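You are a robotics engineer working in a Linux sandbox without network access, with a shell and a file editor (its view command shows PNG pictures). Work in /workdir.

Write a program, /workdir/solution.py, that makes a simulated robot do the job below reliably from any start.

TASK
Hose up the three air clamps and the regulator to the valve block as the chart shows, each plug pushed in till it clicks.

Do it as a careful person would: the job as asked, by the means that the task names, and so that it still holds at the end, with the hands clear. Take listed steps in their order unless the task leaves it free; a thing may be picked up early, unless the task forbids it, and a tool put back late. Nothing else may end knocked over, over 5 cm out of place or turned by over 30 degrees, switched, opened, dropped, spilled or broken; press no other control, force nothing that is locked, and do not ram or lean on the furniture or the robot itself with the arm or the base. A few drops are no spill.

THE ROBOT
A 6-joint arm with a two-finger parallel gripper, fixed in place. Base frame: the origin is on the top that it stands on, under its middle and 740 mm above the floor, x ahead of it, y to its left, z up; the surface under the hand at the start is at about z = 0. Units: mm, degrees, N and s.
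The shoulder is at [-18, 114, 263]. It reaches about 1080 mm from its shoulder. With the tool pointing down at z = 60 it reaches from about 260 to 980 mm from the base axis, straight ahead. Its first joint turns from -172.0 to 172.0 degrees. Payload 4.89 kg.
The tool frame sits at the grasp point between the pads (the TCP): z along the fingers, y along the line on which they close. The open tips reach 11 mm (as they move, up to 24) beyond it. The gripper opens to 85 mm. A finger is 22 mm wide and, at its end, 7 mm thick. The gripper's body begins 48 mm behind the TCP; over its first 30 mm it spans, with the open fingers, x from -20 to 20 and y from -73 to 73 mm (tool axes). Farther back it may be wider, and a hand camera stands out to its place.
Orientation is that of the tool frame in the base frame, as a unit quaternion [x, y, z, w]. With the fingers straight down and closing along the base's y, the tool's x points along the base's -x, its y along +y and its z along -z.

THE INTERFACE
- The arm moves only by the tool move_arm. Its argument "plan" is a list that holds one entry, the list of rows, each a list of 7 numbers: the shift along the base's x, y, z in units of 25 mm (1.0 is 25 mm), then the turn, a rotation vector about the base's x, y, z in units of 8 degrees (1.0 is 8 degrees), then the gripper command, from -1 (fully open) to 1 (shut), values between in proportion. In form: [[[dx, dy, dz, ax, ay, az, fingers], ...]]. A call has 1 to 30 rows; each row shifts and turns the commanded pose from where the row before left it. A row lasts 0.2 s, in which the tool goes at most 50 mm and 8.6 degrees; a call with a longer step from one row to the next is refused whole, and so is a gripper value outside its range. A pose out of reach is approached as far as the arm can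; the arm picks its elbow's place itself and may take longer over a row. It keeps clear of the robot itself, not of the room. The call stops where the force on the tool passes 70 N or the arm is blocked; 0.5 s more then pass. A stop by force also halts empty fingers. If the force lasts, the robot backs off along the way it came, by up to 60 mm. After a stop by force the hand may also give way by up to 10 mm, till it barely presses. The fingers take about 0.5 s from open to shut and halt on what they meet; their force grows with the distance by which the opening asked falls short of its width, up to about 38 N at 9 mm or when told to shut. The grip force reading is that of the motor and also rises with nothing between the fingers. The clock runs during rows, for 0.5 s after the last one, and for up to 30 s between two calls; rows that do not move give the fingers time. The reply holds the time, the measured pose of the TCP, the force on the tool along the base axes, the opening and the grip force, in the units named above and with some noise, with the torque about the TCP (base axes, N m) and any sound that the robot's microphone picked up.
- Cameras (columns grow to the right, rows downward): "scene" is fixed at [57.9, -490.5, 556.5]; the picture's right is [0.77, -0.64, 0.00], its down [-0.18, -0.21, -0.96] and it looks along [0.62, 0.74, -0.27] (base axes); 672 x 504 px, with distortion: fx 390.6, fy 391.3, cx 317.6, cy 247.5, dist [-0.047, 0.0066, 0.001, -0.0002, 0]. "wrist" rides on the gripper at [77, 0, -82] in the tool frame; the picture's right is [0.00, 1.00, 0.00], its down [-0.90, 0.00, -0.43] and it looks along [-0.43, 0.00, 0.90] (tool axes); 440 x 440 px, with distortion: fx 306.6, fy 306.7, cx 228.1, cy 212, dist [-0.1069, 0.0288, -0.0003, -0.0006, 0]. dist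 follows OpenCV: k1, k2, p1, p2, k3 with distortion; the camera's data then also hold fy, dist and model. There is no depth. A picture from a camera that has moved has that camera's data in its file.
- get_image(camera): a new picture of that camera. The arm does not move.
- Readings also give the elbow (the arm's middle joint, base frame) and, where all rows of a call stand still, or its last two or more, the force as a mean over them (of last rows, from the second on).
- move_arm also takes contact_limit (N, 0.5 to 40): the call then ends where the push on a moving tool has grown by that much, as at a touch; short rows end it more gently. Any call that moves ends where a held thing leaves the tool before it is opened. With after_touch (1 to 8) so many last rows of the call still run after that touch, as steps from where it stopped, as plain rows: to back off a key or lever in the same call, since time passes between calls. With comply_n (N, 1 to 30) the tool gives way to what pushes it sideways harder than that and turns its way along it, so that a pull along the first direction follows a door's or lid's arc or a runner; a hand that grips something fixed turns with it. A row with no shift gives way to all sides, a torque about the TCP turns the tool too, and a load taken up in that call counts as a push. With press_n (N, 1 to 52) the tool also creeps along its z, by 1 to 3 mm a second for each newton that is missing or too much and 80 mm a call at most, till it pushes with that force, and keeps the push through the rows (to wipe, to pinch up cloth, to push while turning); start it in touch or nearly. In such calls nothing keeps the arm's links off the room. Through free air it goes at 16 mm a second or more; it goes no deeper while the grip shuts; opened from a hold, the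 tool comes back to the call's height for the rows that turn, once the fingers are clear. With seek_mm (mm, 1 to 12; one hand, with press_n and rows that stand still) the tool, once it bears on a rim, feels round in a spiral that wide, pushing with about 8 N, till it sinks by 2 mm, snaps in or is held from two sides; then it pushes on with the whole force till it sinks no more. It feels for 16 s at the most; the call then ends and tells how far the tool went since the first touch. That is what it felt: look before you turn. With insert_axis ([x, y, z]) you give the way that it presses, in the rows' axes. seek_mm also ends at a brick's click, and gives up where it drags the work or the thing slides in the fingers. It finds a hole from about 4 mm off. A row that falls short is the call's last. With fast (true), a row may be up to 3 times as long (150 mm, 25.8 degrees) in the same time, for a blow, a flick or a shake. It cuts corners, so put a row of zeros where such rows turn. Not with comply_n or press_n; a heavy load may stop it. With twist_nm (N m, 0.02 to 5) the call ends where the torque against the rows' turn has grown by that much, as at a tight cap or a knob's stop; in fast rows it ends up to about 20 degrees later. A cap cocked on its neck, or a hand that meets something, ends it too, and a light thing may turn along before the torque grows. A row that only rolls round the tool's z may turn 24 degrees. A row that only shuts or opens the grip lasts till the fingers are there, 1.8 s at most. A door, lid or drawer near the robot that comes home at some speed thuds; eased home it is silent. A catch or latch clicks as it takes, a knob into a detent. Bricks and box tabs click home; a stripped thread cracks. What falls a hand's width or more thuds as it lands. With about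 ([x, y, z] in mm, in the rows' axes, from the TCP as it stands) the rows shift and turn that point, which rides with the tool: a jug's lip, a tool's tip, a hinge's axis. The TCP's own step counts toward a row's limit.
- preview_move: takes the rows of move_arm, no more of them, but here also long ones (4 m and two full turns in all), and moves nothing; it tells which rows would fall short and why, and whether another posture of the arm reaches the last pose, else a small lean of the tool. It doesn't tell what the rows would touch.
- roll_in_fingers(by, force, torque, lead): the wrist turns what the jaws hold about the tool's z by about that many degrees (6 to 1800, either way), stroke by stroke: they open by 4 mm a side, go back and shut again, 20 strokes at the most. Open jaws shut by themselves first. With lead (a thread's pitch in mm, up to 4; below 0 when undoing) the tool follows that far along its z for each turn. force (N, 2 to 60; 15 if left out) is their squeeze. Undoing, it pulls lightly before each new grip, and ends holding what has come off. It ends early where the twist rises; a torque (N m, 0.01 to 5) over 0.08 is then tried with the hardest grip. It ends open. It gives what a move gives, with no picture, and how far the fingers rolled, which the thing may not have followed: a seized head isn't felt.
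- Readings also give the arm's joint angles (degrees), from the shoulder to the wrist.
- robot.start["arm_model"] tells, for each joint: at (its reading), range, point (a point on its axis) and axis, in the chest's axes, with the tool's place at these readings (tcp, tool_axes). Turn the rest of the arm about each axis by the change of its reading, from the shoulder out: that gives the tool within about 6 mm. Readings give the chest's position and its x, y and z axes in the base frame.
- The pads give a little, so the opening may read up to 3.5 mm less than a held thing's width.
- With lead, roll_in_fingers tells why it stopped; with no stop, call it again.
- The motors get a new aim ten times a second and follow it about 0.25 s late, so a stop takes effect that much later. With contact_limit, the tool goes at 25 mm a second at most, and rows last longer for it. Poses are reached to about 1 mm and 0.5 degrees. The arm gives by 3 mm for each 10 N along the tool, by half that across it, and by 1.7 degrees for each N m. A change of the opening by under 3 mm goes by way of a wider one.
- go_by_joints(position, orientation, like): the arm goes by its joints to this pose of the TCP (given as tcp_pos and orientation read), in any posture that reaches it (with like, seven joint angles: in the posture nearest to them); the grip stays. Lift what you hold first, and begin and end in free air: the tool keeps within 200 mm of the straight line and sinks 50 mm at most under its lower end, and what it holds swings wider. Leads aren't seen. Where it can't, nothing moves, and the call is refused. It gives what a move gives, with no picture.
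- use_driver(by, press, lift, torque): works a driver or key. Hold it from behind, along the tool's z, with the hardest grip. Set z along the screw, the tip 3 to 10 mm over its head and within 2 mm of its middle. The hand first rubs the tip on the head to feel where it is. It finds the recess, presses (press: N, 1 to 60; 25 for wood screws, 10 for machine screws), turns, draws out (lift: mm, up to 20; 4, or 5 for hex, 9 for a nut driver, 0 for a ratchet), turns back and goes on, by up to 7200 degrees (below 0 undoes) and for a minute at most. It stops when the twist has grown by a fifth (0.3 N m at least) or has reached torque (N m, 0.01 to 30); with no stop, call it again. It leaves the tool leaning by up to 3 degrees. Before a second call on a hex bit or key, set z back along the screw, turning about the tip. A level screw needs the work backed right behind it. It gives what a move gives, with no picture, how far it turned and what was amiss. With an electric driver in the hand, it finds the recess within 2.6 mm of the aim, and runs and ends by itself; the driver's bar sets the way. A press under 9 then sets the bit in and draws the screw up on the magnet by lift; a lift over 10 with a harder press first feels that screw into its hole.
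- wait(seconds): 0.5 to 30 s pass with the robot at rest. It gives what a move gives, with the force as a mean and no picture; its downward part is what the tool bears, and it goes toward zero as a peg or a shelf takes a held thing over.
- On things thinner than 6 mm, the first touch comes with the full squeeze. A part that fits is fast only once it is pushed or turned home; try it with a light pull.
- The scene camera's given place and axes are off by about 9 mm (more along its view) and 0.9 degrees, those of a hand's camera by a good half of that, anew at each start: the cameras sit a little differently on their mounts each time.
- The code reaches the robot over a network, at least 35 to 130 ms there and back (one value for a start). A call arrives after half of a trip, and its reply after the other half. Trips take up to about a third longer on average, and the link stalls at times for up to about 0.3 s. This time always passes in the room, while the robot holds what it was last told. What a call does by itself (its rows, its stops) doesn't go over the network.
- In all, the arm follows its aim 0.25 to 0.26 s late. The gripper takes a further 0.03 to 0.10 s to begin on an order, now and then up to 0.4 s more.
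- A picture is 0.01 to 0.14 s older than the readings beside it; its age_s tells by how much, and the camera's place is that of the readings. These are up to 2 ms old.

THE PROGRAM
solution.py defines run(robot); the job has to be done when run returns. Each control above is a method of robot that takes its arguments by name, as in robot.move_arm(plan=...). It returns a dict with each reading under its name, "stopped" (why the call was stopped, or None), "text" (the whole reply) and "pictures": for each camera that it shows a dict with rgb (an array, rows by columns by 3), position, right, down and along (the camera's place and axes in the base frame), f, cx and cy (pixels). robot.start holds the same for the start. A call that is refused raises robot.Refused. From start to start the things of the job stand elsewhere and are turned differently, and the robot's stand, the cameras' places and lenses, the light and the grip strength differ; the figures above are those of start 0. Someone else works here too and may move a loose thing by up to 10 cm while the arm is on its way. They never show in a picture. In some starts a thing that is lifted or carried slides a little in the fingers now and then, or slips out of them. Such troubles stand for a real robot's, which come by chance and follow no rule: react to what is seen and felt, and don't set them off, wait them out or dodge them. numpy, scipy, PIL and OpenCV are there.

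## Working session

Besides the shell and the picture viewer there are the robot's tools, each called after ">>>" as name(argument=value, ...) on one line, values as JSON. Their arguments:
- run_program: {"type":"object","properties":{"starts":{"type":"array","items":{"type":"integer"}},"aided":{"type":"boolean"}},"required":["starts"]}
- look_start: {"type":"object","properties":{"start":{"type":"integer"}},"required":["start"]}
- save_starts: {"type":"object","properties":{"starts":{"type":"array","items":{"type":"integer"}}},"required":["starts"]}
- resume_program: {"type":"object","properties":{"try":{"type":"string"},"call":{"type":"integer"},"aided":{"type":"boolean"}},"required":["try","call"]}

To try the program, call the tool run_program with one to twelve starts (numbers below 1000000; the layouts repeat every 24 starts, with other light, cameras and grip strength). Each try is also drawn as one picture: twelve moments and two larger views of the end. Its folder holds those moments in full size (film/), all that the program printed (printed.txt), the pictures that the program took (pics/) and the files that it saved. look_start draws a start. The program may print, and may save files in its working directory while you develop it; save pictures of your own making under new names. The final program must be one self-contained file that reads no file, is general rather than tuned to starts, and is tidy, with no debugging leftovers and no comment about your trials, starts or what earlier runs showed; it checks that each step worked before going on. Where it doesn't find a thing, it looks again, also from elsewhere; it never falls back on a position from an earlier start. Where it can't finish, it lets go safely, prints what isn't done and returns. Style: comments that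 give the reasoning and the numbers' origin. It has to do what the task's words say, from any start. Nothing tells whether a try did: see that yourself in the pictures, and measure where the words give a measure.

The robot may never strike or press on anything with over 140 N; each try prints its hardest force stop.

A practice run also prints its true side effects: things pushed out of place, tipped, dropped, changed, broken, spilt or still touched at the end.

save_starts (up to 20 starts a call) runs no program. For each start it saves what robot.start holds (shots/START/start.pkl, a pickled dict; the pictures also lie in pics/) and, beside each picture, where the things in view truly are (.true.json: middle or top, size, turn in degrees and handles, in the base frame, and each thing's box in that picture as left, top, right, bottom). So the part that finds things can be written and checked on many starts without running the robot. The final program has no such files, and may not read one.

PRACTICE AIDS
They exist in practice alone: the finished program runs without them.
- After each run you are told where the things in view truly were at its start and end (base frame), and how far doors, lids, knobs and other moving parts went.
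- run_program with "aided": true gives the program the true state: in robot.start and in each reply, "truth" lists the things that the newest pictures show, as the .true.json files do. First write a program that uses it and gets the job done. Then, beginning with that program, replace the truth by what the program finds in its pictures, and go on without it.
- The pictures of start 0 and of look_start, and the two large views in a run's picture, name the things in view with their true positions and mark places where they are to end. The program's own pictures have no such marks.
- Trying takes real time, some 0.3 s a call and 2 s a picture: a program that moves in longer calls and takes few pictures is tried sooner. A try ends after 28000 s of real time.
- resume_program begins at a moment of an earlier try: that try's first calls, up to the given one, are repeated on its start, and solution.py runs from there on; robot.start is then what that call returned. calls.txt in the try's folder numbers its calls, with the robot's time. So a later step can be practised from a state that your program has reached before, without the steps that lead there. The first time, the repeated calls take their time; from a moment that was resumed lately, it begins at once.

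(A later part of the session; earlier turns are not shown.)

```bash
cd /workdir/dev; cat p_arm.py p_rail.py
```

```text
from p_kin import *  #DEV

# The camera's seat in the tool frame and its lean towards the fingers, from the robot's data sheet.
CAMERA_AT = np.array([77.0, 0.0, -82.0])
CAMERA_LEAN = 25.5


def camera_pose(eye, yaw, lean=CAMERA_LEAN):
    """Tool pose that puts the hand camera at `eye`; with the default lean it looks straight down."""
    turn = hand(yaw, lean)
    return np.asarray(eye) - turn.apply(CAMERA_AT), turn


def turned(pose, pivot, rotation_vector):
    """The pose swung about a point (degrees)."""
    turn = Rotation.from_rotvec(rotation_vector, degrees=True)
    return pivot + turn.apply(pose[0] - pivot), turn * pose[1]


class Arm:
    """Moves in absolute poses. Rows are relative to the commanded pose, so that is kept here."""

    def __init__(self, robot):
        self.robot = robot
        self.reply = robot.start
        self.kinematics = Kinematics(robot.start)
        self.aim = self.pose()
        self.grip = 1 - 2 * min(self.reply["opening"], 85) / 85
        self.mount = np.zeros(6)
        self.sounds = []

    def pose(self):
        return np.array(self.reply["tcp_pos"], float), Rotation.from_quat(self.reply["orientation"])

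    def force(self):
        return np.array(self.reply.get("mean force", self.reply["ft_force"]), float)

    def reaches(self, *poses, bent=30):
        """Whether the poses leave the elbow bent by so many degrees and the arm clear of itself.
        A flatter upper arm would come down on the clamps, which end 50 mm below the shoulder."""
        joints = np.array(self.reply["joint angles"], float)[self.kinematics.real]
        for pose in poses:
            joints = self.kinematics.solve(pose, joints)
            if joints is None or joints[1] > 82 or not bent < joints[2] < 150 or joints[4] < 15 or abs(joints[5]) > 165:
                return False
        return True

    def send(self, rows, **options):
        """Run rows of (shift in mm, turn in degrees). Returns False if they did not all run."""
        for first in range(0, len(rows), 30):
            part = rows[first:first + 30]
            plan = [[*map(float, np.r_[np.divide(d, 25), np.divide(w, 8)]), float(self.grip)] for d, w in part]
            self.reply = self.robot.move_arm(plan=[plan], **options)
            if self.reply.get("heard"):
                self.sounds.append(str(self.reply["heard"]))
            for d, w in part:
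                self.aim = self.aim[0] + d, Rotation.from_rotvec(w, degrees=True) * self.aim[1]
            place, turn = self.pose()
            astray = np.linalg.norm(place - self.aim[0]) > 8 or (turn * self.aim[1].inv()).magnitude() > 0.06
            if self.reply["stopped"] or astray or "press_n" in options:
                if "contact_limit" not in options and "press_n" not in options:  #DEV
                    print("STOP", self.reply["stopped"], astray, place, self.aim[0].round(), self.reply["joint angles"])  #DEV
                self.aim = place, turn
                return False
        return True

    def rows_to(self, poses, step):
        rows, (p0, r0) = [], self.aim
        for p, r in poses:
            d, w = np.asarray(p) - p0, (r * r0.inv()).as_rotvec(degrees=True)
            count = int(np.ceil(max(np.linalg.norm(d) / step, np.linalg.norm(w) / min(8, step / 3), 1)))
            rows += [(d / count, w / count)] * count
            p0, r0 = np.asarray(p), r
        return rows

    def go(self, *poses, step=45, opening=None, rest=0, **options):
        """Straight lines through the poses, `step` mm a row; `rest` still rows let the arm settle."""
        if opening is not None:
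            self.grip = 1 - 2 * opening / 85
        return self.send(self.rows_to(poses, step) + [(np.zeros(3), np.zeros(3))] * rest, **options)

    def shift(self, by, **options):
        return self.go((self.aim[0] + by, self.aim[1]), **options)

    def relax(self, way):
        """After a push the aim lies deeper than the tool. Ease off, then take the aim from the tool."""
        for _ in range(4):
            push = -self.force() @ way
            if push < 2:
                break
            self.shift(-0.2 * push * way, rest=2)
        self.aim = self.pose()

    def fingers(self, opening, rows=3):
        self.go(opening=opening, rest=rows)

    def swing(self, pose):
        """Up, round the first joint and down. A straight line could fold the elbow out backwards."""
        (p0, r0), (p1, r1) = self.aim, pose
        hub = self.kinematics.points[0] * [1, 1, 0] + max(p0[2] + 30, p1[2]) * UP
        radii = [np.linalg.norm((p - hub)[:2]) for p in (p0, p1)]
        start, sweep = bearing(p0 - hub), bearing(p1 - hub) - bearing(p0 - hub)
        turn = (r1 * r0.inv()).as_rotvec()
        arc = [(hub + np.interp(t, [0, 1], radii) * heading(start + t * sweep), Rotation.from_rotvec(t * turn) * r0)
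               for t in np.linspace(0, 1, 7)]
        return self.go(*arc, pose, opening=85, rest=1)

    def look(self, camera="wrist"):
        picture = self.robot.get_image(camera=camera)["pictures"][camera]
        return View(picture, self.mount) if camera == "wrist" else View(picture)
from p_arm import *  #DEV

# The ports from left to right, with their ring colour and their place along the rail (mm from P),
# as triangulated with the hand camera. All lie in one upright face.
PORTS = [("REGULATOR OUT", "red", -187), ("GREEN CLOSE", "blue", -105), ("GREEN OPEN", "yellow", -69),
         ("P", "red", 0), ("1A", "blue", 36), ("1B", "yellow", 72), ("2A", "blue", 108),
         ("2B", "yellow", 144), ("3A", "blue", 180), ("3B", "yellow", 216),
         ("ORANGE CLOSE", "blue", 285), ("ORANGE OPEN", "yellow", 321),
         ("WHITE CLOSE", "blue", 385), ("WHITE OPEN", "yellow", 421)]
PORT_NAME, PORT_COLOUR, PORT_U = (np.array(column) for column in zip(*PORTS))
PORT_HEIGHT = 50.0
RING_RADIUS = 12.0


class Rail:
    """Frame of the rail: u along the ports, n into them, z up; origin on the bench under port P."""

    def __init__(self, x, y, z, yaw):
        self.values = np.array([x, y, z, yaw], float)
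        self.origin, self.yaw = self.values[:3], yaw
        self.u, self.n = heading(yaw - 90), heading(yaw)

    def at(self, u, n, z):
        u, n, z = (np.asarray(v, float)[..., None] for v in (u, n, z))
        return self.origin + u * self.u + n * self.n + z * UP

    def local(self, points):
        return (np.asarray(points) - self.origin) @ np.c_[self.u, self.n, UP]

    def port(self, index):
        return self.at(PORT_U[index], 0, PORT_HEIGHT)


def match_rail(view):
    """The rail's rough frame from one high view, by laying the port pattern over colour spots."""
    spots = {}
    for colour, tint in view.tints.items():
        solid = (tint > 0.5) & (view.rgb.max(2) > 70)
        _, _, stats, middles = cv2.connectedComponentsWithStats(solid.astype(np.uint8))
        small = (stats[:, cv2.CC_STAT_AREA] > 12) & (stats[:, 2:4].max(1) < 32)
        spots[colour] = view.on_plane(middles[small], PORT_HEIGHT * UP) if small.any() else np.zeros((0, 3))

    def matches(rail, within):
        found = []
        for index, colour in enumerate(PORT_COLOUR):
            gaps = np.linalg.norm(spots[colour] - rail.port(index), axis=1)
            if len(gaps) and gaps.min() < within:
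                found.append((index, spots[colour][gaps.argmin()]))
        return found

    best, best_count = None, 6
    for blue in spots["blue"]:
        for yellow in spots["yellow"]:
            if abs(np.linalg.norm(yellow - blue) - 36) > 5:
                continue
            yaw = bearing(yellow - blue) + 90
            for u in PORT_U[PORT_COLOUR == "blue"]:
                rail = Rail(*(blue - u * heading(yaw - 90))[:2], 0, yaw)
                for within in (12, 10, 7):
                    found = matches(rail, within)
                    if len(found) < 3:
                        break
                    us, points = PORT_U[[i for i, _ in found]], np.array([p for _, p in found])
                    way = bearing((us - us.mean()) @ points)
                    rail = Rail(*(points.mean(0) - us.mean() * heading(way))[:2], 0, way + 90)
                if len(found) > best_count:
                    best, best_count = rail, len(found)
    return best


def find_rings(view, rail, slack):
    """Pixels of the middles of the whole port rings in view, by port index."""
    us, zs = np.arange(-220, 460, 0.5), np.arange(10, 90, 0.5)
    face = rail.at(us[None, :], 0, zs[:, None])
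    outside = ~view.sees(face, 2)
    found = {}
    for colour, tint in view.tints.items():
        labels, _ = ndimage.label(ndimage.binary_fill_holes(view.sample(tint, face) > 0.5))
        for label, box in enumerate(ndimage.find_objects(labels), 1):
            rows, cols = np.nonzero(labels[box] == label)
            if len(rows) < 500 or ndimage.binary_dilation(labels == label)[outside].any():
                continue
            u, z = us[cols + box[1].start], zs[rows + box[0].start]
            # An even disc spreads by half its radius in every direction.
            radii = 2 * np.sqrt(np.linalg.eigvalsh(np.cov(u, z)))
            index = np.argmin(abs(PORT_U - u.mean()) + 1000 * (PORT_COLOUR != colour))
            if np.all(abs(radii / RING_RADIUS - 1) < slack) and abs(PORT_U[index] - u.mean()) < 18:
                found[index] = view.project(rail.at(u.mean(), 0, z.mean()))
    return found


def fit_rail_and_mount(views, rail):
    """The rail's frame and the camera's true seat together, from the rings seen in several views."""
    mount = np.zeros(6)
    for slack in (0.3, 0.1):
        rings = [find_rings(view, rail, slack) for view in views]
        if sum(len(found) > 1 for found in rings) < 4:
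            return None

        def misses(x):
            errors = [x[4:] / [8, 8, 8, 1, 1, 1] * 0.3]  # the seat is told to about 5 mm and half a degree
            for view, found in zip(views, rings):
                view.seat(x[4:])
                if found:
                    errors.append((view.project(Rail(*x[:4]).port(list(found))) - list(found.values())).ravel())
            return np.concatenate(errors)

        fit = least_squares(misses, np.r_[rail.values, mount], loss="soft_l1", f_scale=0.5)
        rail, mount, error = Rail(*fit.x[:4]), fit.x[4:], np.median(abs(misses(fit.x)))
    return (rail, mount, error) if error < 0.8 else None
```

```bash
cd /workdir/dev; cat p_setup.py p_see.py
```

```text
from p_rail import *  #DEV


def locate_rail(arm):
    """The rail's rough frame, from above the hoses; failing that, from all round the robot."""
    views = [View(picture) for picture in arm.robot.start["pictures"].values()]
    for sweep in (None, None, 45, 0, -45, 70):
        area = rough_hose_area(views)
        if sweep is None and area:
            # The hoses' middle comes out too far along the bench, since far pixels cover more of it.
            middle, along = area
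            pose = camera_pose(middle - 130 * heading(along) + 480 * UP, along + 90)
        else:
            pose = camera_pose(560 * heading(sweep or 0) + 480 * UP, (sweep or 0) + 130)
        for _ in range(8):
            if arm.reaches(pose):
                arm.swing(pose)
                views.append(arm.look())
                rail = match_rail(views[-1])
                if rail:
                    return rail
                break
            pose = pose[0] * [0.95, 0.95, 1], pose[1]
    raise GiveUp("the ports were not found")


def within_reach(arm, rail, pose, pivot):
    """The pose, leant sideways about the pivot just as far as the arm needs to get there, or None."""
    for roll in (0, -10, -20, -30, -40, 10, 20, 30):
        leant = turned(pose, pivot, roll * rail.n)
        if arm.reaches(leant):
            return leant
    return None


def calibrate(arm, rail):
    """Fit the rail and the camera's seat from near views at different headings and leans."""
    views = []
    for back in (0, 25):
        for u, n, z, yaw, lean in [(-130, -110, 85, 0, 50), (-20, -120, 85, -35, 55), (90, -170, 150, 0, 30),
                                   (130, -120, 85, 35, 50), (250, -120, 110, -30, 40), (340, -110, 90, -20, 50)]:
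            place = rail.at(u, n - back, z + back)
            pose = within_reach(arm, rail, (place, hand(rail.yaw + yaw, lean)), place)
            if pose and arm.go(pose, rest=1):
                views.append(arm.look())
        fit = fit_rail_and_mount(views, rail)
        if fit:
            rail, arm.mount, error = fit
            arm.cal = views; print('cal', rail.values.round(2), arm.mount.round(2), round(error, 2))  #DEV
            return rail
    raise GiveUp("the ports could not be measured")


def look_down(arm, rail, u):
    """Three views of the ports and the bench's whole depth round `u`, the steepest first.

    They lie 140 mm apart, which shifts a hanging hose by more than its width against the bench.
    Looking 8 degrees backwards puts nearly everything above the open fingers in the picture.
    """
    def pose(eye_u, n, height):
        eye, roll = rail.at(eye_u, n, height), np.degrees(np.arctan2(0.8 * (eye_u - u), height))
        return turned(camera_pose(eye, rail.yaw, CAMERA_LEAN - 8), eye, roll * rail.n)

    steepest = next((eye_u for eye_u in np.linspace(u, PORT_U.mean(), 12) if arm.reaches(pose(eye_u, -165, 440))), u)
    others = [pose(steepest + aside, n, height) for aside, n, height in
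              [(-140, -180, 440), (140, -180, 440), (90, -130, 340), (-280, -165, 440), (280, -165, 440)]]
    views = []
    for each in [other for other in others if arm.reaches(other)][:2] + [pose(steepest, -165, 440)]:
        arm.go(each, opening=85, rest=2)
        views.insert(0, arm.look())
    return views
from p_setup import *  #DEV


def read_diagram(view, rail, strength):
    """Pairs of port indices that the chart's diagram joins in lines of at least this strength, or None.

    The diagram has the ports in the rail's order and gives each hose a level run of its own,
    so the runs' ends, counted from the left, are the ports.
    """
    # The chart leans back by 25 degrees from an edge 200 mm behind the ports and 180 mm up.
    us, slope = np.arange(-190, 420), np.arange(330, 40, -1)[:, None]
    sheet = rail.at(us, 200 + slope * np.sin(np.radians(25)), 180 + slope * np.cos(np.radians(25)))
    ends = []
    for colour, tint in view.tints.items():
        inked = cv2.dilate((view.sample(tint, sheet) > strength).astype(np.uint8), np.ones((3, 1)))
        # Coloured fringes of the lettering are short, lines that cross cut gaps of up to 10 mm into
        # a run, and the legend's swatches are 25 mm long.
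        for step, length in [(cv2.MORPH_OPEN, 11), (cv2.MORPH_CLOSE, 21), (cv2.MORPH_OPEN, 61)]:
            inked = cv2.morphologyEx(inked, step, np.ones((1, length)))
        for left, top, width, height, _ in cv2.connectedComponentsWithStats(inked)[2][1:]:
            if height < 16 and left > 0:
                ends += [(left, top, colour), (left + width, top, colour)]
    ends.sort()
    if [colour for _, _, colour in ends] != list(PORT_COLOUR):
        return None
    pairs = [(i, j) for j in range(len(ends)) for i in range(j) if ends[i][1:] == ends[j][1:]]
    return sorted(pairs) if 2 * len(pairs) == len(PORTS) else None


def read_chart(arm, rail):
    """The pairs of ports that are to be joined. The whole diagram is in view from 180 mm back on."""
    for u, n, z, lean in [(110, -180, 470, 90), (110, -230, 480, 85), (90, -200, 440, 90), (110, -190, 420, 80),
                          (80, -240, 430, 85), (150, -200, 400, 100), (100, -170, 520, 80)]:
        pose = camera_pose(rail.at(u, n, z), rail.yaw, lean)
        if arm.reaches(pose):
            arm.go(pose, opening=85, rest=1)
            view = arm.look()
            for strength in (0.45, 0.6, 0.35, 0.75):
                pairs = read_diagram(view, rail, strength)
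                if pairs:
                    return pairs
    raise GiveUp("the chart could not be read")


# A plug, measured along its axis from the middle of its hexagonal body (mm).
HEX_HALF_LENGTH, HEX_HALF_WIDTH, STEM_TIP, TUBE_START = 14.0, 8.5, 29.0, -21.0
AXIS_HEIGHT = 7.4  # of a plug that lies on a flat
TUBE_LENGTH, TUBE_RADIUS = 422.0, 4.0


def flat(degrees):
    """Unit vectors on the bench (u, n) for headings counted from n towards -u, as yaw counts."""
    return np.stack([-np.sin(np.radians(degrees)), np.cos(np.radians(degrees))], -1)


def patch(along, across):
    return np.array([(a, b) for a in along for b in across], float)


def spread_out(places, angles, points):
    """Points given as (along, across) for things at these places and headings."""
    ahead, right = flat(np.asarray(angles))[..., None, :], flat(np.asarray(angles) - 90)[..., None, :]
    return np.asarray(places)[..., None, :] + points[:, :1] * ahead + points[:, 1:] * right


class Plug:
    def __init__(self, colour, place, angle, height=AXIS_HEIGHT, score=1.0):
        self.colour, self.place, self.angle = colour, np.array(place, float), wrap(angle)
        self.height, self.score = height, score

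    def at(self, along, across=0.0):
        return self.place + along * flat(self.angle) + across * flat(self.angle - 90)

    def __repr__(self):  #DEV
        return f"{self.colour[0]}({self.place[0]:.0f},{self.place[1]:.0f},{self.angle:.0f}{'' if self.height == AXIS_HEIGHT else f',z{self.height:.0f}'}|{self.score:.2f})"  #DEV


class Bench:
    """Pictures laid flat at one height, one cell a millimetre, in (u, n).

    Of three pictures from different places the middle value is kept. That shows what lies at this
    height and drops the hoses that hang above it, since they shift from picture to picture.
    """

    BODY = patch(np.linspace(-12, 12, 9), np.linspace(-6.5, 6.5, 5))
    ENDS = patch((-18, -17, 17, 18), np.linspace(-7, 7, 5))
    FLANKS = patch(np.linspace(-10, 10, 5), (-11.5, 11.5))
    TUBE = patch(np.linspace(-36, -24, 5), (-1, 1))
    STEM = patch(np.linspace(21, 33, 5), (-1, 1))

    def __init__(self, rail, views, height=AXIS_HEIGHT):
        self.view = views[0]  #DEV
        self.rail, self.height, self.eye = rail, height, rail.local(views[0].at)
        rim = rail.local(views[0].on_plane([(0, 0), (439, 0), (0, 439), (439, 439)], rail.at(0, 0, height)))[:, :2]
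        self.corner = np.maximum(rim.min(0), (-480, -440)).round()
        far = np.maximum(np.minimum(rim.max(0), (700, 20)), self.corner + 50)
        us, ns = np.arange(self.corner[0], far[0]), np.arange(self.corner[1], far[1])
        maps = [view.project(rail.at(us, ns[:, None], height)).astype(np.float32) for view in views]
        layers = []
        for view, pixels in zip(views, maps):
            tint = {colour: cv2.remap(tint, pixels, None, cv2.INTER_LINEAR) for colour, tint in view.tints.items()}
            # The rail's base plate is blue too. Its lip stands 10 mm out and is far darker than a hose.
            bright = cv2.remap(view.rgb.max(2), pixels, None, cv2.INTER_LINEAR)
            tint["blue"][(ns[:, None] > -14) & (bright < 1.15 * np.median(view.rgb.max(2)))] = 0
            layers.append([tint[colour] for colour in COLOURS])
        # Where blue meets yellow the blur leaves a grey seam, which is closed here.
        covered = [cv2.morphologyEx(np.max(layer, 0), cv2.MORPH_CLOSE, np.ones((5, 5))) for layer in layers]
        self.any, self.always = np.median(covered, 0), np.min(covered, 0)
        # What is covered in every picture may have any colour that shows there in one of them.
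        self.tint = dict(zip(COLOURS, np.maximum(np.median(layers, 0), 0.8 * np.max(layers, 0) * self.always)))
        self.first = np.max(layers[0], 0)  # everything in the first picture, at whatever height
        self.lying = np.max(layers, 1).min(0)
        # The open fingers fill the lower corners, give or take the camera's seat.
        clear = np.ones(views[0].rgb.shape[:2], np.float32)
        clear[235:, :160] = clear[235:, 300:] = clear[390:] = 0
        self.seen = cv2.remap(clear, maps[0], None, cv2.INTER_LINEAR)

    def read(self, layer, points):
        cells = (np.asarray(points) - self.corner).astype(np.float32)
        values = cv2.remap(layer, cells.reshape(-1, cells.shape[-2], 2), None, cv2.INTER_LINEAR)
        return values.reshape(cells.shape[:-1])

    def in_line(self, places, height, new_height):
        """Where the first picture's lines of sight through places at one height pass another."""
        return self.eye[:2] + (places - self.eye[:2]) * (self.eye[2] - new_height) / (self.eye[2] - height)

    def plug_scores(self, colour, places, angles):
        """How like a plug the picture is there: a filled body, cut off at both ends by bare metal,
        with tube behind it and none ahead. Where another hose hides the body it counts half."""
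        own = self.tint[colour]

        def mean(layer, points):
            return self.read(layer, spread_out(places, angles, points)).mean(-1)

        return (0.5 * mean(own, self.BODY) + 0.5 * mean(self.any, self.BODY) - 0.5 * mean(own, self.ENDS)
                - 0.15 * mean(own, self.FLANKS) + 0.2 * (mean(own, self.TUBE) - mean(own, self.STEM) - 1))

    def refine(self, plug, steps=(2, 1, 0.5, 0.25)):
        offsets = np.array([(u, n, a) for u in (-1, 0, 1) for n in (-1, 0, 1) for a in (-3, 0, 3)], float)
        state = np.r_[plug.place, plug.angle]
        for step in np.repeat(steps, 3):
            trials = state + step * offsets
            scores = self.plug_scores(plug.colour, trials[:, :2], trials[:, 2])
            state = trials[scores.argmax()]
        return Plug(plug.colour, state[:2], state[2], self.height, scores.max())

    def plugs(self, colour, near=None):
        """The plugs of this colour at this height, or only those round a given place. Half hidden
        ones score 0.7 or more, tubes that cross 0.65 at most."""
        thick = (cv2.blur(self.any, (13, 13)) > 0.7) & (cv2.blur(self.tint[colour], (13, 13)) > 0.5)
        places = np.argwhere(thick[::3, ::3])[:, ::-1] * 3 + self.corner
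        places = places[(places[:, 1] < -18) & (near is None or np.linalg.norm(places - near, axis=1) < 16)]
        if not len(places):
            return []
        angles = np.arange(0, 360, 12.0)
        scores = np.array([self.plug_scores(colour, places, np.full(len(places), angle)) for angle in angles])
        found, best = [], scores.max(0)
        while best.max() > 0.45:
            k = best.argmax()
            plug = self.refine(Plug(colour, places[k], angles[scores[:, k].argmax()]))
            best[np.linalg.norm(places - places[k], axis=1) < 12] = 0
            if plug.score > 0.68 and all(np.linalg.norm(plug.place - other.place) > 14 for other in found):
                found.append(plug)
        return found

    def sharpness(self, plug):
        """The share of the plug's outline that all pictures fill: near 1 only at its true height."""
        outline = patch(np.linspace(-13, 13, 9), np.linspace(-7.5, 7.5, 9))
        return self.read(self.always, spread_out(plug.place, plug.angle, outline)).mean()

    def follow(self, colour, start, angle, reach=TUBE_LENGTH / 2 + 50):
        """Ways from a tube's end to a little past its middle: for each 5 mm step of a beam search,
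        the places, headings, costs and parents.

        Bare bench costs much, a stretch hidden by another hose or a finger little. The hoses keep
        their U, so a bend is dear in a leg and cheap in the middle. Its cost has a cap, since a
        loop that stands on edge looks like a hairpin.
        """
        own = cv2.blur(self.tint[colour], (3, 3))
        gain = 2 * own + (1 - own) * np.maximum(1.6 * self.any, 1.2 * (1 - self.seen))
        turns = np.array([-75, -45, -26, -15, -8, -3, 0, 3, 8, 15, 26, 45, 75.0])
        places = spread_out(start, angle, patch([0], (-4, -2, 0, 2, 4)))
        angles, costs, steps = np.full(5, float(angle)), np.zeros(5), []
        for length in np.arange(5, reach, 5):
            bend = (turns / 16) ** 2 if length < TUBE_LENGTH / 2 - 45 else (turns / 40) ** 2
            new_angles = angles[:, None] + turns
            new_places = places[:, None] + 5 * flat(new_angles)
            new_costs = (costs[:, None] + np.minimum(bend, 2 + abs(turns) / 20) + 2 - self.read(gain, new_places)).ravel()
            new_angles, new_places = new_angles.ravel(), new_places.reshape(-1, 2)
            order = np.argsort(new_costs)[:3000]
            cells = np.c_[new_places[order] // 2.5, new_angles[order] % 360 // 12] @ [1e7, 1e3, 1]
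            keep = order[np.sort(np.unique(cells, return_index=True)[1])][:600]
            places, angles, costs = new_places[keep], new_angles[keep], new_costs[keep]
            steps.append((places, angles, costs, keep // len(turns)))
        return steps


def way_to(steps, last, index):
    """Places, 5 mm apart, along the followed way that ends in this state."""
    way = []
    for places, _, _, parents in steps[last::-1]:
        way.insert(0, places[index])
        index = parents[index]
    return np.array(way)


def join(one, other):
    """Cost and course of the best tube of the right length made of two followed halves."""
    middle = int(TUBE_LENGTH / 10)
    near = range(middle - 9, len(other))
    # With the root of its cost as a further coordinate, the nearest state is the cheapest to join.
    states = np.vstack([np.c_[other[k][0] / 3, -3 * flat(other[k][1]),
                              np.sqrt(other[k][2] + ((5 * (middle + k + 2) - TUBE_LENGTH) / 14) ** 2)] for k in near])
    origins = [(k, i) for k in near for i in range(len(other[k][0]))]
    places, angles, costs, _ = one[middle]
    gaps, partners = cKDTree(states).query(np.c_[places / 3, 3 * flat(angles), 0 * costs])
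    best = np.argmin(costs + gaps ** 2)
    return costs[best] + gaps[best] ** 2, np.vstack([way_to(one, middle, best), way_to(other, *origins[partners[best]])[::-1]])


def cheapest_pairing(costs, left):
    """Total cost and pairs of the best pairing. An end may stay single (its mate is out of sight)
    at about the cost of a tube that is badly hidden."""
    if not left:
        return 0.0, []
    first, rest = left[0], left[1:]
    total, pairs = cheapest_pairing(costs, rest)
    options = [(total + 20, pairs)]
    for mate in rest:
        total, pairs = cheapest_pairing(costs, [k for k in rest if k != mate])
        options.append((total + costs[first, mate], pairs + [(first, mate)]))
    return min(options)
```

```bash
cd /workdir/dev; cat p_grasp.py p_survey.py
```

```text
from p_see import *  #DEV

# The edge of the shut fingertips that is lowest when the hand leans (tool frame), and their size.
FINGER_CORNER = np.array([-11.0, 0.0, 23.7])
FINGER_WIDTH, FINGER_THICKNESS = 22.0, 7.0
WEDGE_OPENINGS = (11, 17, 23)  # from just over a plug's top flat (8.5) to clear of its corners (17)
HOOK = 10
HOVER, SKIM = 70.0, 20.0  # heights of that edge: over the hanging hoses (54), over lying plugs (17)


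def gripper_hull(opening):
    """Points all over the fingers, their linkage, the body and the camera (tool frame)."""
    points = []
    for back in np.arange(0, 140, 6.0):
        # Outline from the data sheet and the hand camera's view of the fingers.
        stations = [0, 20, 38, 50, 72, 95, 110, 140]
        outer = np.interp(back, stations, np.r_[opening / 2 + np.array([7, 9, 18, 32]), 55 + opening / 5, 66, 45, 40])
        half = np.interp(back, stations, [11, 11, 12, 14, 18, 20, 38, 38])
        for y in np.linspace(opening / 2 * (back < 50), outer, int(outer / 7) + 1):
            points += [(x, side * y, FINGER_CORNER[2] - back) for x in (-half, 0, half) for side in (-1, 1)]
    return np.vstack([points, CAMERA_AT + np.array(list(product((-15, 15), (-20, 0, 20), (-15, 15))))])


def room(rail, plugged, pose, opening):
    """Least distance (mm) from the gripper to the rail and to the plugs that are in it."""
    u, n, z = rail.local(pose[0] + pose[1].apply(gripper_hull(opening))).T
    # Front and top of the base plate, the blocks, the valves and the clamps, from their pictures.
    gaps = [np.maximum(front - n, z - top).min() for front, top in [(-10, 8), (0, 90), (5, 130), (20, 220)]]
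    for port in plugged:
        # The first 10 mm of tube behind the ferrule hardly give either.
        gaps.append(np.hypot(np.hypot(u - PORT_U[port], z - PORT_HEIGHT), np.minimum(n + 38, 0)).min() - HEX_HALF_WIDTH)
    return min(gaps)


@dataclass
class Grasp:
    """A way to take a plug. The fingers' lowest edge comes down at `place`, the hand heads along
    `angle`. Offsets from there: at `entry` it passes the hanging hoses, at `back` it starts its
    last descent (getting there shut), and at `way_out` it takes the plug up past them."""

    rail: Rail
    plug: Plug
    part: str  # "body", "stem" or "tube"; the last two only serve to lay the plug elsewhere
    cost: float
    place: np.ndarray
    angle: float
    lean: float
    opening: float
    forward: float = 0.0  # along the plug and its tube, from where it is held for plugging in
    tight: bool = False  # the fingers first have to wedge a neighbour aside
    raised: float = 0.0  # of what is gripped, over where it would lie on the bench
    roll: float = 0.0
    entry: np.ndarray = field(default_factory=lambda: np.zeros(2))
    back: np.ndarray = field(default_factory=lambda: np.zeros(2))
    way_out: np.ndarray = field(default_factory=lambda: np.zeros(2))
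    final: bool = False  # good enough to plug in with
    height: float = 0.0  # of the lowest edge over the bench when the fingers shut

    def pose(self, height, offset=0.0, place=None, angle=None):
        place, angle = self.place if place is None else place, self.angle if angle is None else angle
        turn = Rotation.from_rotvec(self.roll * heading(self.rail.yaw + angle), degrees=True) * hand(self.rail.yaw + angle, self.lean)
        lower_finger = (self.opening / 2 + FINGER_THICKNESS) * np.sin(np.radians(abs(self.roll)))
        return self.rail.at(*(place + offset), height + lower_finger) - turn.apply(FINGER_CORNER), turn

    def likeness(self, other):
        """1 for the same grasp of the same plug, a half for one of the same kind, else 0."""
        if np.linalg.norm(self.plug.place - other.plug.place) > 20 or (self.part, self.tight) != (other.part, other.tight):
            return 0
        return 1 if abs(self.forward - other.forward) < 15 * (self.part == "tube") + 3 and abs(wrap(self.angle - other.angle)) < 8 else 0.5

    def __repr__(self):  #DEV
        return f"[{self.part}{'!' * self.tight} a{(self.place-self.plug.place)@flat(self.plug.angle):.0f} l{self.lean} y{self.angle-self.plug.angle:.0f} r{self.roll} o{self.opening:.0f}{' z%d' % self.raised if self.raised else ''}{' slant' * int(self.back.any())} e{self.entry.round()}{'' if np.allclose(self.entry, self.way_out) else ' x' + str(self.way_out.round())} c{self.cost:.1f}]"  #DEV


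def grip_offset(lean):
    """Where the fingers' lowest edge goes along a plug, so that their front edge stays 4 mm behind
    the body's front and cannot meet the port before the plug clicks."""
    return HEX_HALF_LENGTH - 4 - FINGER_WIDTH * np.cos(np.radians(lean))


def footprint(along, lean, across):
    """What a finger covers within 13 mm of the bench, where it would meet a plug or a tube on a tube."""
    slope = np.tan(np.radians(max(lean, 1)))
    return patch(np.linspace(along - 13 * slope - 1, along + min(FINGER_WIDTH * np.cos(np.radians(lean)), 13 / slope) + 1, 9), across)


def fit_fingers(bench, taken, centre, angle, along, lean, half):
    """Place, opening and play of fingers that stand round something `half` wide at `centre` and
    clear of what is `taken`, or None."""
    across, free = np.arange(half + 2.5, half + 15, 0.5), []
    for side in (-1, 1):
        hit = bench.read(taken, spread_out(centre, angle, footprint(along, lean, side * across))).reshape(-1, len(across)).max(0) > 0.45
        free.append((across[hit.argmax()] if hit.any() else across[-1]) - FINGER_THICKNESS - 1)
    if min(free) < half + 1:
        return None
    return centre + along * flat(angle) + (free[1] - free[0]) / 2 * flat(angle - 90), sum(free), min(free) - half


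def handles(rail, bench, plug):
    """The grasps for which the fingers fit round the plug."""
    lying = cv2.blur(bench.lying, (3, 3))
    for lean, forward in product((45, 35, 25, 10, 0, -15), (0, -6, 7, 14)):
        along, cost = grip_offset(max(lean, 25)) + forward, abs(lean - 45) / 12 + abs(forward) / 10
        blocked = bench.read(lying, spread_out(plug.place, plug.angle, footprint(along, lean, (-17, -14, -11, 11, 14, 17)))).mean()
        yield Grasp(rail, plug, "body", cost + 4 + 25 * blocked, plug.at(along), plug.angle, lean, WEDGE_OPENINGS[-1], forward, True)
        for skew in (0, -10, 10, -20, 20, -30, 30):
            half = HEX_HALF_WIDTH * np.cos(np.radians(skew)) + HEX_HALF_LENGTH * abs(np.sin(np.radians(skew)))
            fit = fit_fingers(bench, lying, plug.place, plug.angle + skew, along, lean, half)
            if fit:
                yield Grasp(rail, plug, "body", cost + (skew / 12) ** 2 + (6.5 - fit[2]) / 3, fit[0], plug.angle + skew, lean, fit[1], forward)
    fit = fit_fingers(bench, lying, plug.place, plug.angle, HEX_HALF_LENGTH + 2, 0, TUBE_RADIUS)
    if fit:
        yield Grasp(rail, plug, "stem", 9 + (6.5 - fit[2]) / 3, fit[0], plug.angle, 0, fit[1])


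def depth_under(span, places):
    """How far (mm) places on the bench lie inside the V in which a hose hangs between two ports.
    Seen from above, its legs turn inwards 55 mm from the face and meet at 205 mm."""
    left, right = PORT_U[list(span)]
    u, n = np.moveaxis(np.asarray(places, float), -1, 0)
    return (right - left) / 2 * np.minimum((n + 205) / 150, 1) - abs(u - (left + right) / 2)


def hanging(bench, outward=0):
    """A test of how much hanging hose lies over an outline at given places and heading.
    With `outward` (1 or -1) the outline is also to be on that side of any hose near by."""
    aloft = cv2.blur(bench.first * (1 - cv2.dilate(bench.lying, np.ones((5, 5)))), (3, 3))
    if outward:
        aloft = cv2.dilate(aloft, np.ones((1, 46)), anchor=(0 if outward > 0 else 45, 0))

    def test(places, angle, outline):
        points = spread_out(places, np.full(len(places), angle), outline)
        return bench.read(aloft, bench.in_line(points, PORT_HEIGHT, bench.height)).max(-1) > 0.4

    return test


def fingertips(grasp, opening):
    half = opening / 2 + FINGER_THICKNESS + 1.5
    return patch(np.linspace(-4, FINGER_WIDTH * np.cos(np.radians(grasp.lean)) + 5, 9), np.linspace(-half, half, 13))


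def find_way_out(grasp, in_the_way):
    """The nearest offset at which the held plug rises clear of the hanging hoses and to which the
    fingers get without pushing one along. A hose that it lifted would be dragged to the port."""
    steps = patch(range(-60, 21, 4), range(-60, 61, 4))
    steps = steps[np.argsort(np.linalg.norm(steps, axis=1))]
    steps = steps[~in_the_way(grasp.plug.place + grasp.entry + steps, grasp.plug.angle, patch(range(-9, 34, 3), range(-9, 10, 3)))]
    for share in (1, 0.75, 0.5, 0.25):
        if len(steps):
            steps = steps[~in_the_way(grasp.place + grasp.entry + share * steps, grasp.angle, fingertips(grasp, 0))]
    return grasp.entry + (steps[0] if len(steps) else 0)


def find_way_in(grasp, plugged, in_the_way):
    """The grasp with a way down to it that meets neither the rail nor a hanging hose, or None."""
    def clear(heights, offset, opening):
        return all(room(grasp.rail, plugged, grasp.pose(grasp.raised + height, offset), opening) > 0.5 for height in heights)

    if not clear((1, 10, SKIM), 0, grasp.opening):
        # Along their own length the fingers get in under the plugs that are in the rail.
        back = -SKIM * np.tan(np.radians(grasp.lean)) * flat(grasp.angle)
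        if grasp.tight or not all(clear([1 + share * SKIM], share * back, grasp.opening) for share in (0, 0.5, 1)):
            return None
        grasp = replace(grasp, back=back, entry=back, cost=grasp.cost + 1)
    upwards = np.arange(SKIM, HOVER + 1 - grasp.raised, 10)
    over = grasp.raised > 20 or not in_the_way((grasp.place + grasp.back)[None], grasp.angle, fingertips(grasp, grasp.opening))[0]
    if over and clear(upwards, grasp.back, grasp.opening):
        return grasp
    offsets = patch(range(-40, 21, 4), range(-56, 57, 4))
    offsets = spread_out(grasp.back, grasp.angle, offsets[np.argsort(np.linalg.norm(offsets, axis=1))][1:])
    for offset in offsets[~in_the_way(grasp.place + offsets, grasp.angle, fingertips(grasp, 0))][:60]:
        if clear(upwards, offset, 0):
            return replace(grasp, entry=offset, cost=grasp.cost + 1 + np.linalg.norm(offset - grasp.back) / 20)
    return None


def best_grasp(arm, plugged, grasps, spoilt, in_the_way):
    """The cheapest of the grasps that can be carried out, or None. Those like earlier ones that
    came to nothing (`spoilt`) cost more."""
    best = None
    for grasp in grasps:
        grasp.cost += 4 * (not grasp.final) + 4 * sum(grasp.likeness(other) for other in spoilt)
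    for grasp in sorted(grasps, key=lambda each: each.cost):
        if best and grasp.cost >= best.cost:
            break
        if room(grasp.rail, plugged, grasp.pose(grasp.raised + 1), grasp.opening) > 0.5 and arm.reaches(grasp.pose(grasp.raised), grasp.pose(HOVER), bent=15):
            grasp = find_way_in(grasp, plugged, in_the_way)
            if grasp and not (best and best.cost < grasp.cost):
                best = grasp
    return best


def plan_grasp(arm, plugged, bench, plug, leans, spoilt, keep_out, outward):
    """The best grasp of the plug itself, or None. `leans` are those with which its port can be
    reached, `keep_out` the spans that it had better not be lifted from, since its hose would then
    hook round theirs."""
    raised, grasps = plug.height - AXIS_HEIGHT, []
    for grasp, roll in product(list(handles(bench.rail, bench, plug)), (0, -6, -12)):
        on_body = grasp.part == "body"
        if on_body or not roll:
            final = on_body and not (roll or raised or grasp.forward) and grasp.lean in leans
            depth = max([depth_under(span, grasp.place) for span in keep_out], default=0)
            grasps.append(replace(grasp, raised=raised, roll=roll, final=final, cost=grasp.cost - roll / 3 + np.clip(depth / 4, 0, HOOK)))
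    depth = max([depth_under(span, plug.place) for span in keep_out], default=-np.inf)
    for side in [outward] * int(-30 < depth < 35) + [0]:
        in_the_way = hanging(bench, side)
        best = best_grasp(arm, plugged, [replace(grasp) for grasp in grasps], spoilt, in_the_way)
        if best:
            return replace(best, way_out=find_way_out(best, in_the_way))
    return None
from p_grasp import *  #DEV


@dataclass
class Hose:
    plugs: list  # those in sight, the left one of the plain U first
    course: np.ndarray = None
    upper: Plug = None  # where its legs cross, the plug of the one on top

    def place(self):
        return np.mean([plug.place for plug in self.plugs], 0)

    def bend(self):
        return self.course[len(self.course) // 2]

    def __repr__(self):  #DEV
        return f"{self.plugs}{'' if not self.upper else 'X' + str(self.plugs.index(self.upper))}"  #DEV


class Survey:
    """The bench from high up: the loose plugs, how their tubes run and what is in the ports."""

    def __init__(self, rail, views):
        self.rail, self.views = rail, views
        self.single = Bench(rail, views[:1])
        # A plug that has come to rest on other hoses is only sharp at its own height.
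        self.levels = [Bench(rail, views, height) for height in (AXIS_HEIGHT, 28, PORT_HEIGHT)]
        self.found, self.traced = {}, {}
        self.tethers = []  # the ports that hold a hose whose other end is still loose

    def plugs(self, colour):
        """The loose plugs of this colour."""
        if colour not in self.found:
            taken = [self.single.in_line((u, -HEX_HALF_LENGTH - gap), PORT_HEIGHT, 0) for port, u in enumerate(PORT_U)
                     if PORT_COLOUR[port] == colour and (gap := self.gap(port)) is not None]
            self.found[colour] = []
            plugs = [plug for level in self.levels for plug in level.plugs(colour) if plug.height == AXIS_HEIGHT or plug.score > 0.8]
            for plug in sorted(plugs, key=lambda plug: plug.height / 200 - plug.score):
                spot = self.single.in_line(plug.place, plug.height, 0)
                if all(np.linalg.norm(spot - other) > 15 for other in taken):
                    taken.append(spot)
                    self.found[colour].append(plug)
        return self.found[colour]

    def shows(self, port):
        return all(view.sees(self.rail.at(PORT_U[port], [-12, -45], PORT_HEIGHT), 6).all() for view in self.views)

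    def gap(self, port):
        """How far the body of the plug in this port stands off the face (mm), or None if it is empty."""
        level, u = self.levels[-1], PORT_U[port]
        backs = np.arange(16, 50, 0.5)
        filled = level.read(level.tint[PORT_COLOUR[port]], spread_out((u, 0), 0, patch(-backs, (-6, -3, 3, 6)))).reshape(-1, 4).mean(1)
        if filled[:12].mean() < 0.7:
            return None
        return backs[np.argmax(filled < 0.4)] - 2 * HEX_HALF_LENGTH

    def tube_costs(self, colour):
        """For each two ends (the loose plugs, then the tethers) the cost and course of a tube between them."""
        if colour not in self.traced:
            plugs = self.plugs(colour)
            ends = [(plug.at(TUBE_START), plug.height, plug.angle + 180) for plug in plugs]
            ends += [((PORT_U[port], -37), PORT_HEIGHT, 180) for port in self.tethers if PORT_COLOUR[port] == colour]
            starts = [self.single.in_line(place, height, AXIS_HEIGHT) for place, height, _ in ends]
            ways = [self.single.follow(colour, start, end[2]) for start, end in zip(starts, ends)]
            costs, courses = np.zeros((len(ends), len(ends))), {}
            for i, j in combinations(range(len(ends)), 2):
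                # A loose hose springs back to its U, so its ends are seldom far apart.
                cost, courses[i, j] = join(ways[i], ways[j])
                costs[i, j] = costs[j, i] = cost + np.linalg.norm(starts[i] - starts[j]) / (40 if j >= len(plugs) else 25)
                courses[j, i] = courses[i, j][::-1]
            courses.update({(i, i): way_to(way, len(way) - 1, 0) for i, way in enumerate(ways)})
            self.traced[colour] = costs, courses
        return self.traced[colour]

    def tube_height(self, colour, stretch, highest=32.0):
        """The height at which the other pictures agree best with the first on a stretch of tube."""
        rail, first = self.rail, self.views[0]
        points = (stretch[:, None] + patch((-4, -2, 0, 2, 4), (-4, -2, 0, 2, 4))).reshape(-1, 2)
        weights, points = self.single.read(self.single.tint[colour], points), rail.at(*points.T, AXIS_HEIGHT)
        heights = np.arange(0, highest)
        lifted = first.at + (points - first.at) * ((rail.local(first.at)[2] - heights) / (rail.local(first.at)[2] - AXIS_HEIGHT))[:, None, None]
        agreement = sum(view.sample(view.tints[colour], lifted) @ weights for view in self.views[1:])
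        return heights[ndimage.gaussian_filter1d(agreement, 1.5).argmax()]

    def hose(self, plugs, course):
        """The hose with these plugs, which are given the sides that they have in a plain U."""
        legs = [course[:len(course) // 2], course[:len(course) // 2 - 1:-1]]
        right = flat(bearing(plugs[0].place + plugs[1].place - 2 * legs[0][-1]) - 180)
        if (plugs[1].place - plugs[0].place) @ right < 0:
            plugs, legs = plugs[::-1], legs[::-1]
        # Legs that only meet near the bend belong to a U that stands on edge there, which does no harm.
        gaps = np.linalg.norm(legs[0][:30, None] - legs[1][:30], axis=2)
        if gaps.min() > 6:
            return Hose(plugs, course)
        meet = np.unravel_index(gaps.argmin(), gaps.shape)
        before, after = ([leg[max(k + lo, 0):max(k + hi, 1)] for leg, k in zip(legs, meet)] for lo, hi in [(-10, -3), (4, 11)])
        if (after[1].mean(0) - after[0].mean(0)) @ right > 0:  # the traces have swapped legs at the crossing
            after.reverse()
        heights = [sum(self.tube_height(plugs[0].colour, stretch) for stretch in leg) for leg in zip(before, after)]
        print('  crossed', plugs, *heights)  #DEV
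        return Hose(plugs[::-1], course, plugs[np.argmax(heights)])

    def hoses(self, colour):
        """The hoses of this colour that are loose at both ends."""
        plugs, (costs, courses) = self.plugs(colour), self.tube_costs(colour)
        pairs = cheapest_pairing(costs, list(range(len(costs))))[1]
        return ([self.hose([plugs[i], plugs[j]], courses[i, j]) for i, j in pairs if j < len(plugs)]
                + [Hose([plug]) for k, plug in enumerate(plugs) if k not in np.ravel(pairs)])

    def mate(self, port):
        """The loose plug at the other end of the hose that is in this port, and how much dearer the
        next best explanation of the picture is. None if no plug fits."""
        colour = PORT_COLOUR[port]
        plugs, costs = self.plugs(colour), self.tube_costs(colour)[0]
        own = len(plugs) + [tether for tether in self.tethers if PORT_COLOUR[tether] == colour].index(port)
        others = [k for k in range(len(costs)) if k != own]
        totals = [costs[own, k] + cheapest_pairing(costs, [i for i in others if i != k])[0] for k in range(len(plugs))]
        totals.append(60 + cheapest_pairing(costs, others)[0])
        best, second = np.argsort(totals + [np.inf])[:2]
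        print('  mate', *[(p, round(t), round(c)) for p, t, c in zip(plugs, totals, costs[own]) if t < min(totals) + 40], round(totals[-1]))  #DEV
        return (plugs[best], (totals + [np.inf])[second] - totals[best]) if best < len(plugs) else (None, 0)

    def pinches(self, plug):
        """Grasps of the tube behind a plug. It may rise from the bench, so each stretch is taken at
        the height at which the pictures agree on it."""
        own, (costs, courses) = self.plugs(plug.colour).index(plug), self.tube_costs(plug.colour)
        pair = next((pair for pair in cheapest_pairing(costs, list(range(len(costs))))[1] if own in pair), (own, own))
        course, single = courses[own, sum(pair) - own], self.single
        levels = [Bench(self.rail, self.views, height) for height in (6, 16, 26)]
        for k in range(4, 40, 2):
            angle = bearing(course[k - 4] - course[k + 1]) - 90
            trials = spread_out(course[k], angle, patch([0], np.arange(-4, 4.1, 0.5)))
            fills = single.read(single.tint[plug.colour], spread_out(trials, np.full(len(trials), angle), patch(range(-4, 21, 4), (-3, 0, 3)))).mean(1)
            height = self.tube_height(plug.colour, course[k - 4:k + 2], 60.0)
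            # Only a stretch that is in plain sight will do, and one below the hoses that are in.
            if fills.max() < 0.65 or height > 34:
                continue
            spot = single.in_line(trials[fills.argmax()], AXIS_HEIGHT, height)
            level = min(levels, key=lambda each: abs(each.height - height))
            for lean in (10, 35):
                fit = fit_fingers(level, level.lying, spot, angle, 0, lean, TUBE_RADIUS + 2.5)
                if fit:
                    cost = 6 + k / 8 + height / 8 + (6.5 - fit[2]) / 3
                    yield Grasp(self.rail, plug, "tube", cost, fit[0], angle, lean, fit[1], TUBE_START - 5 * k, raised=max(height - 12, 0))
```

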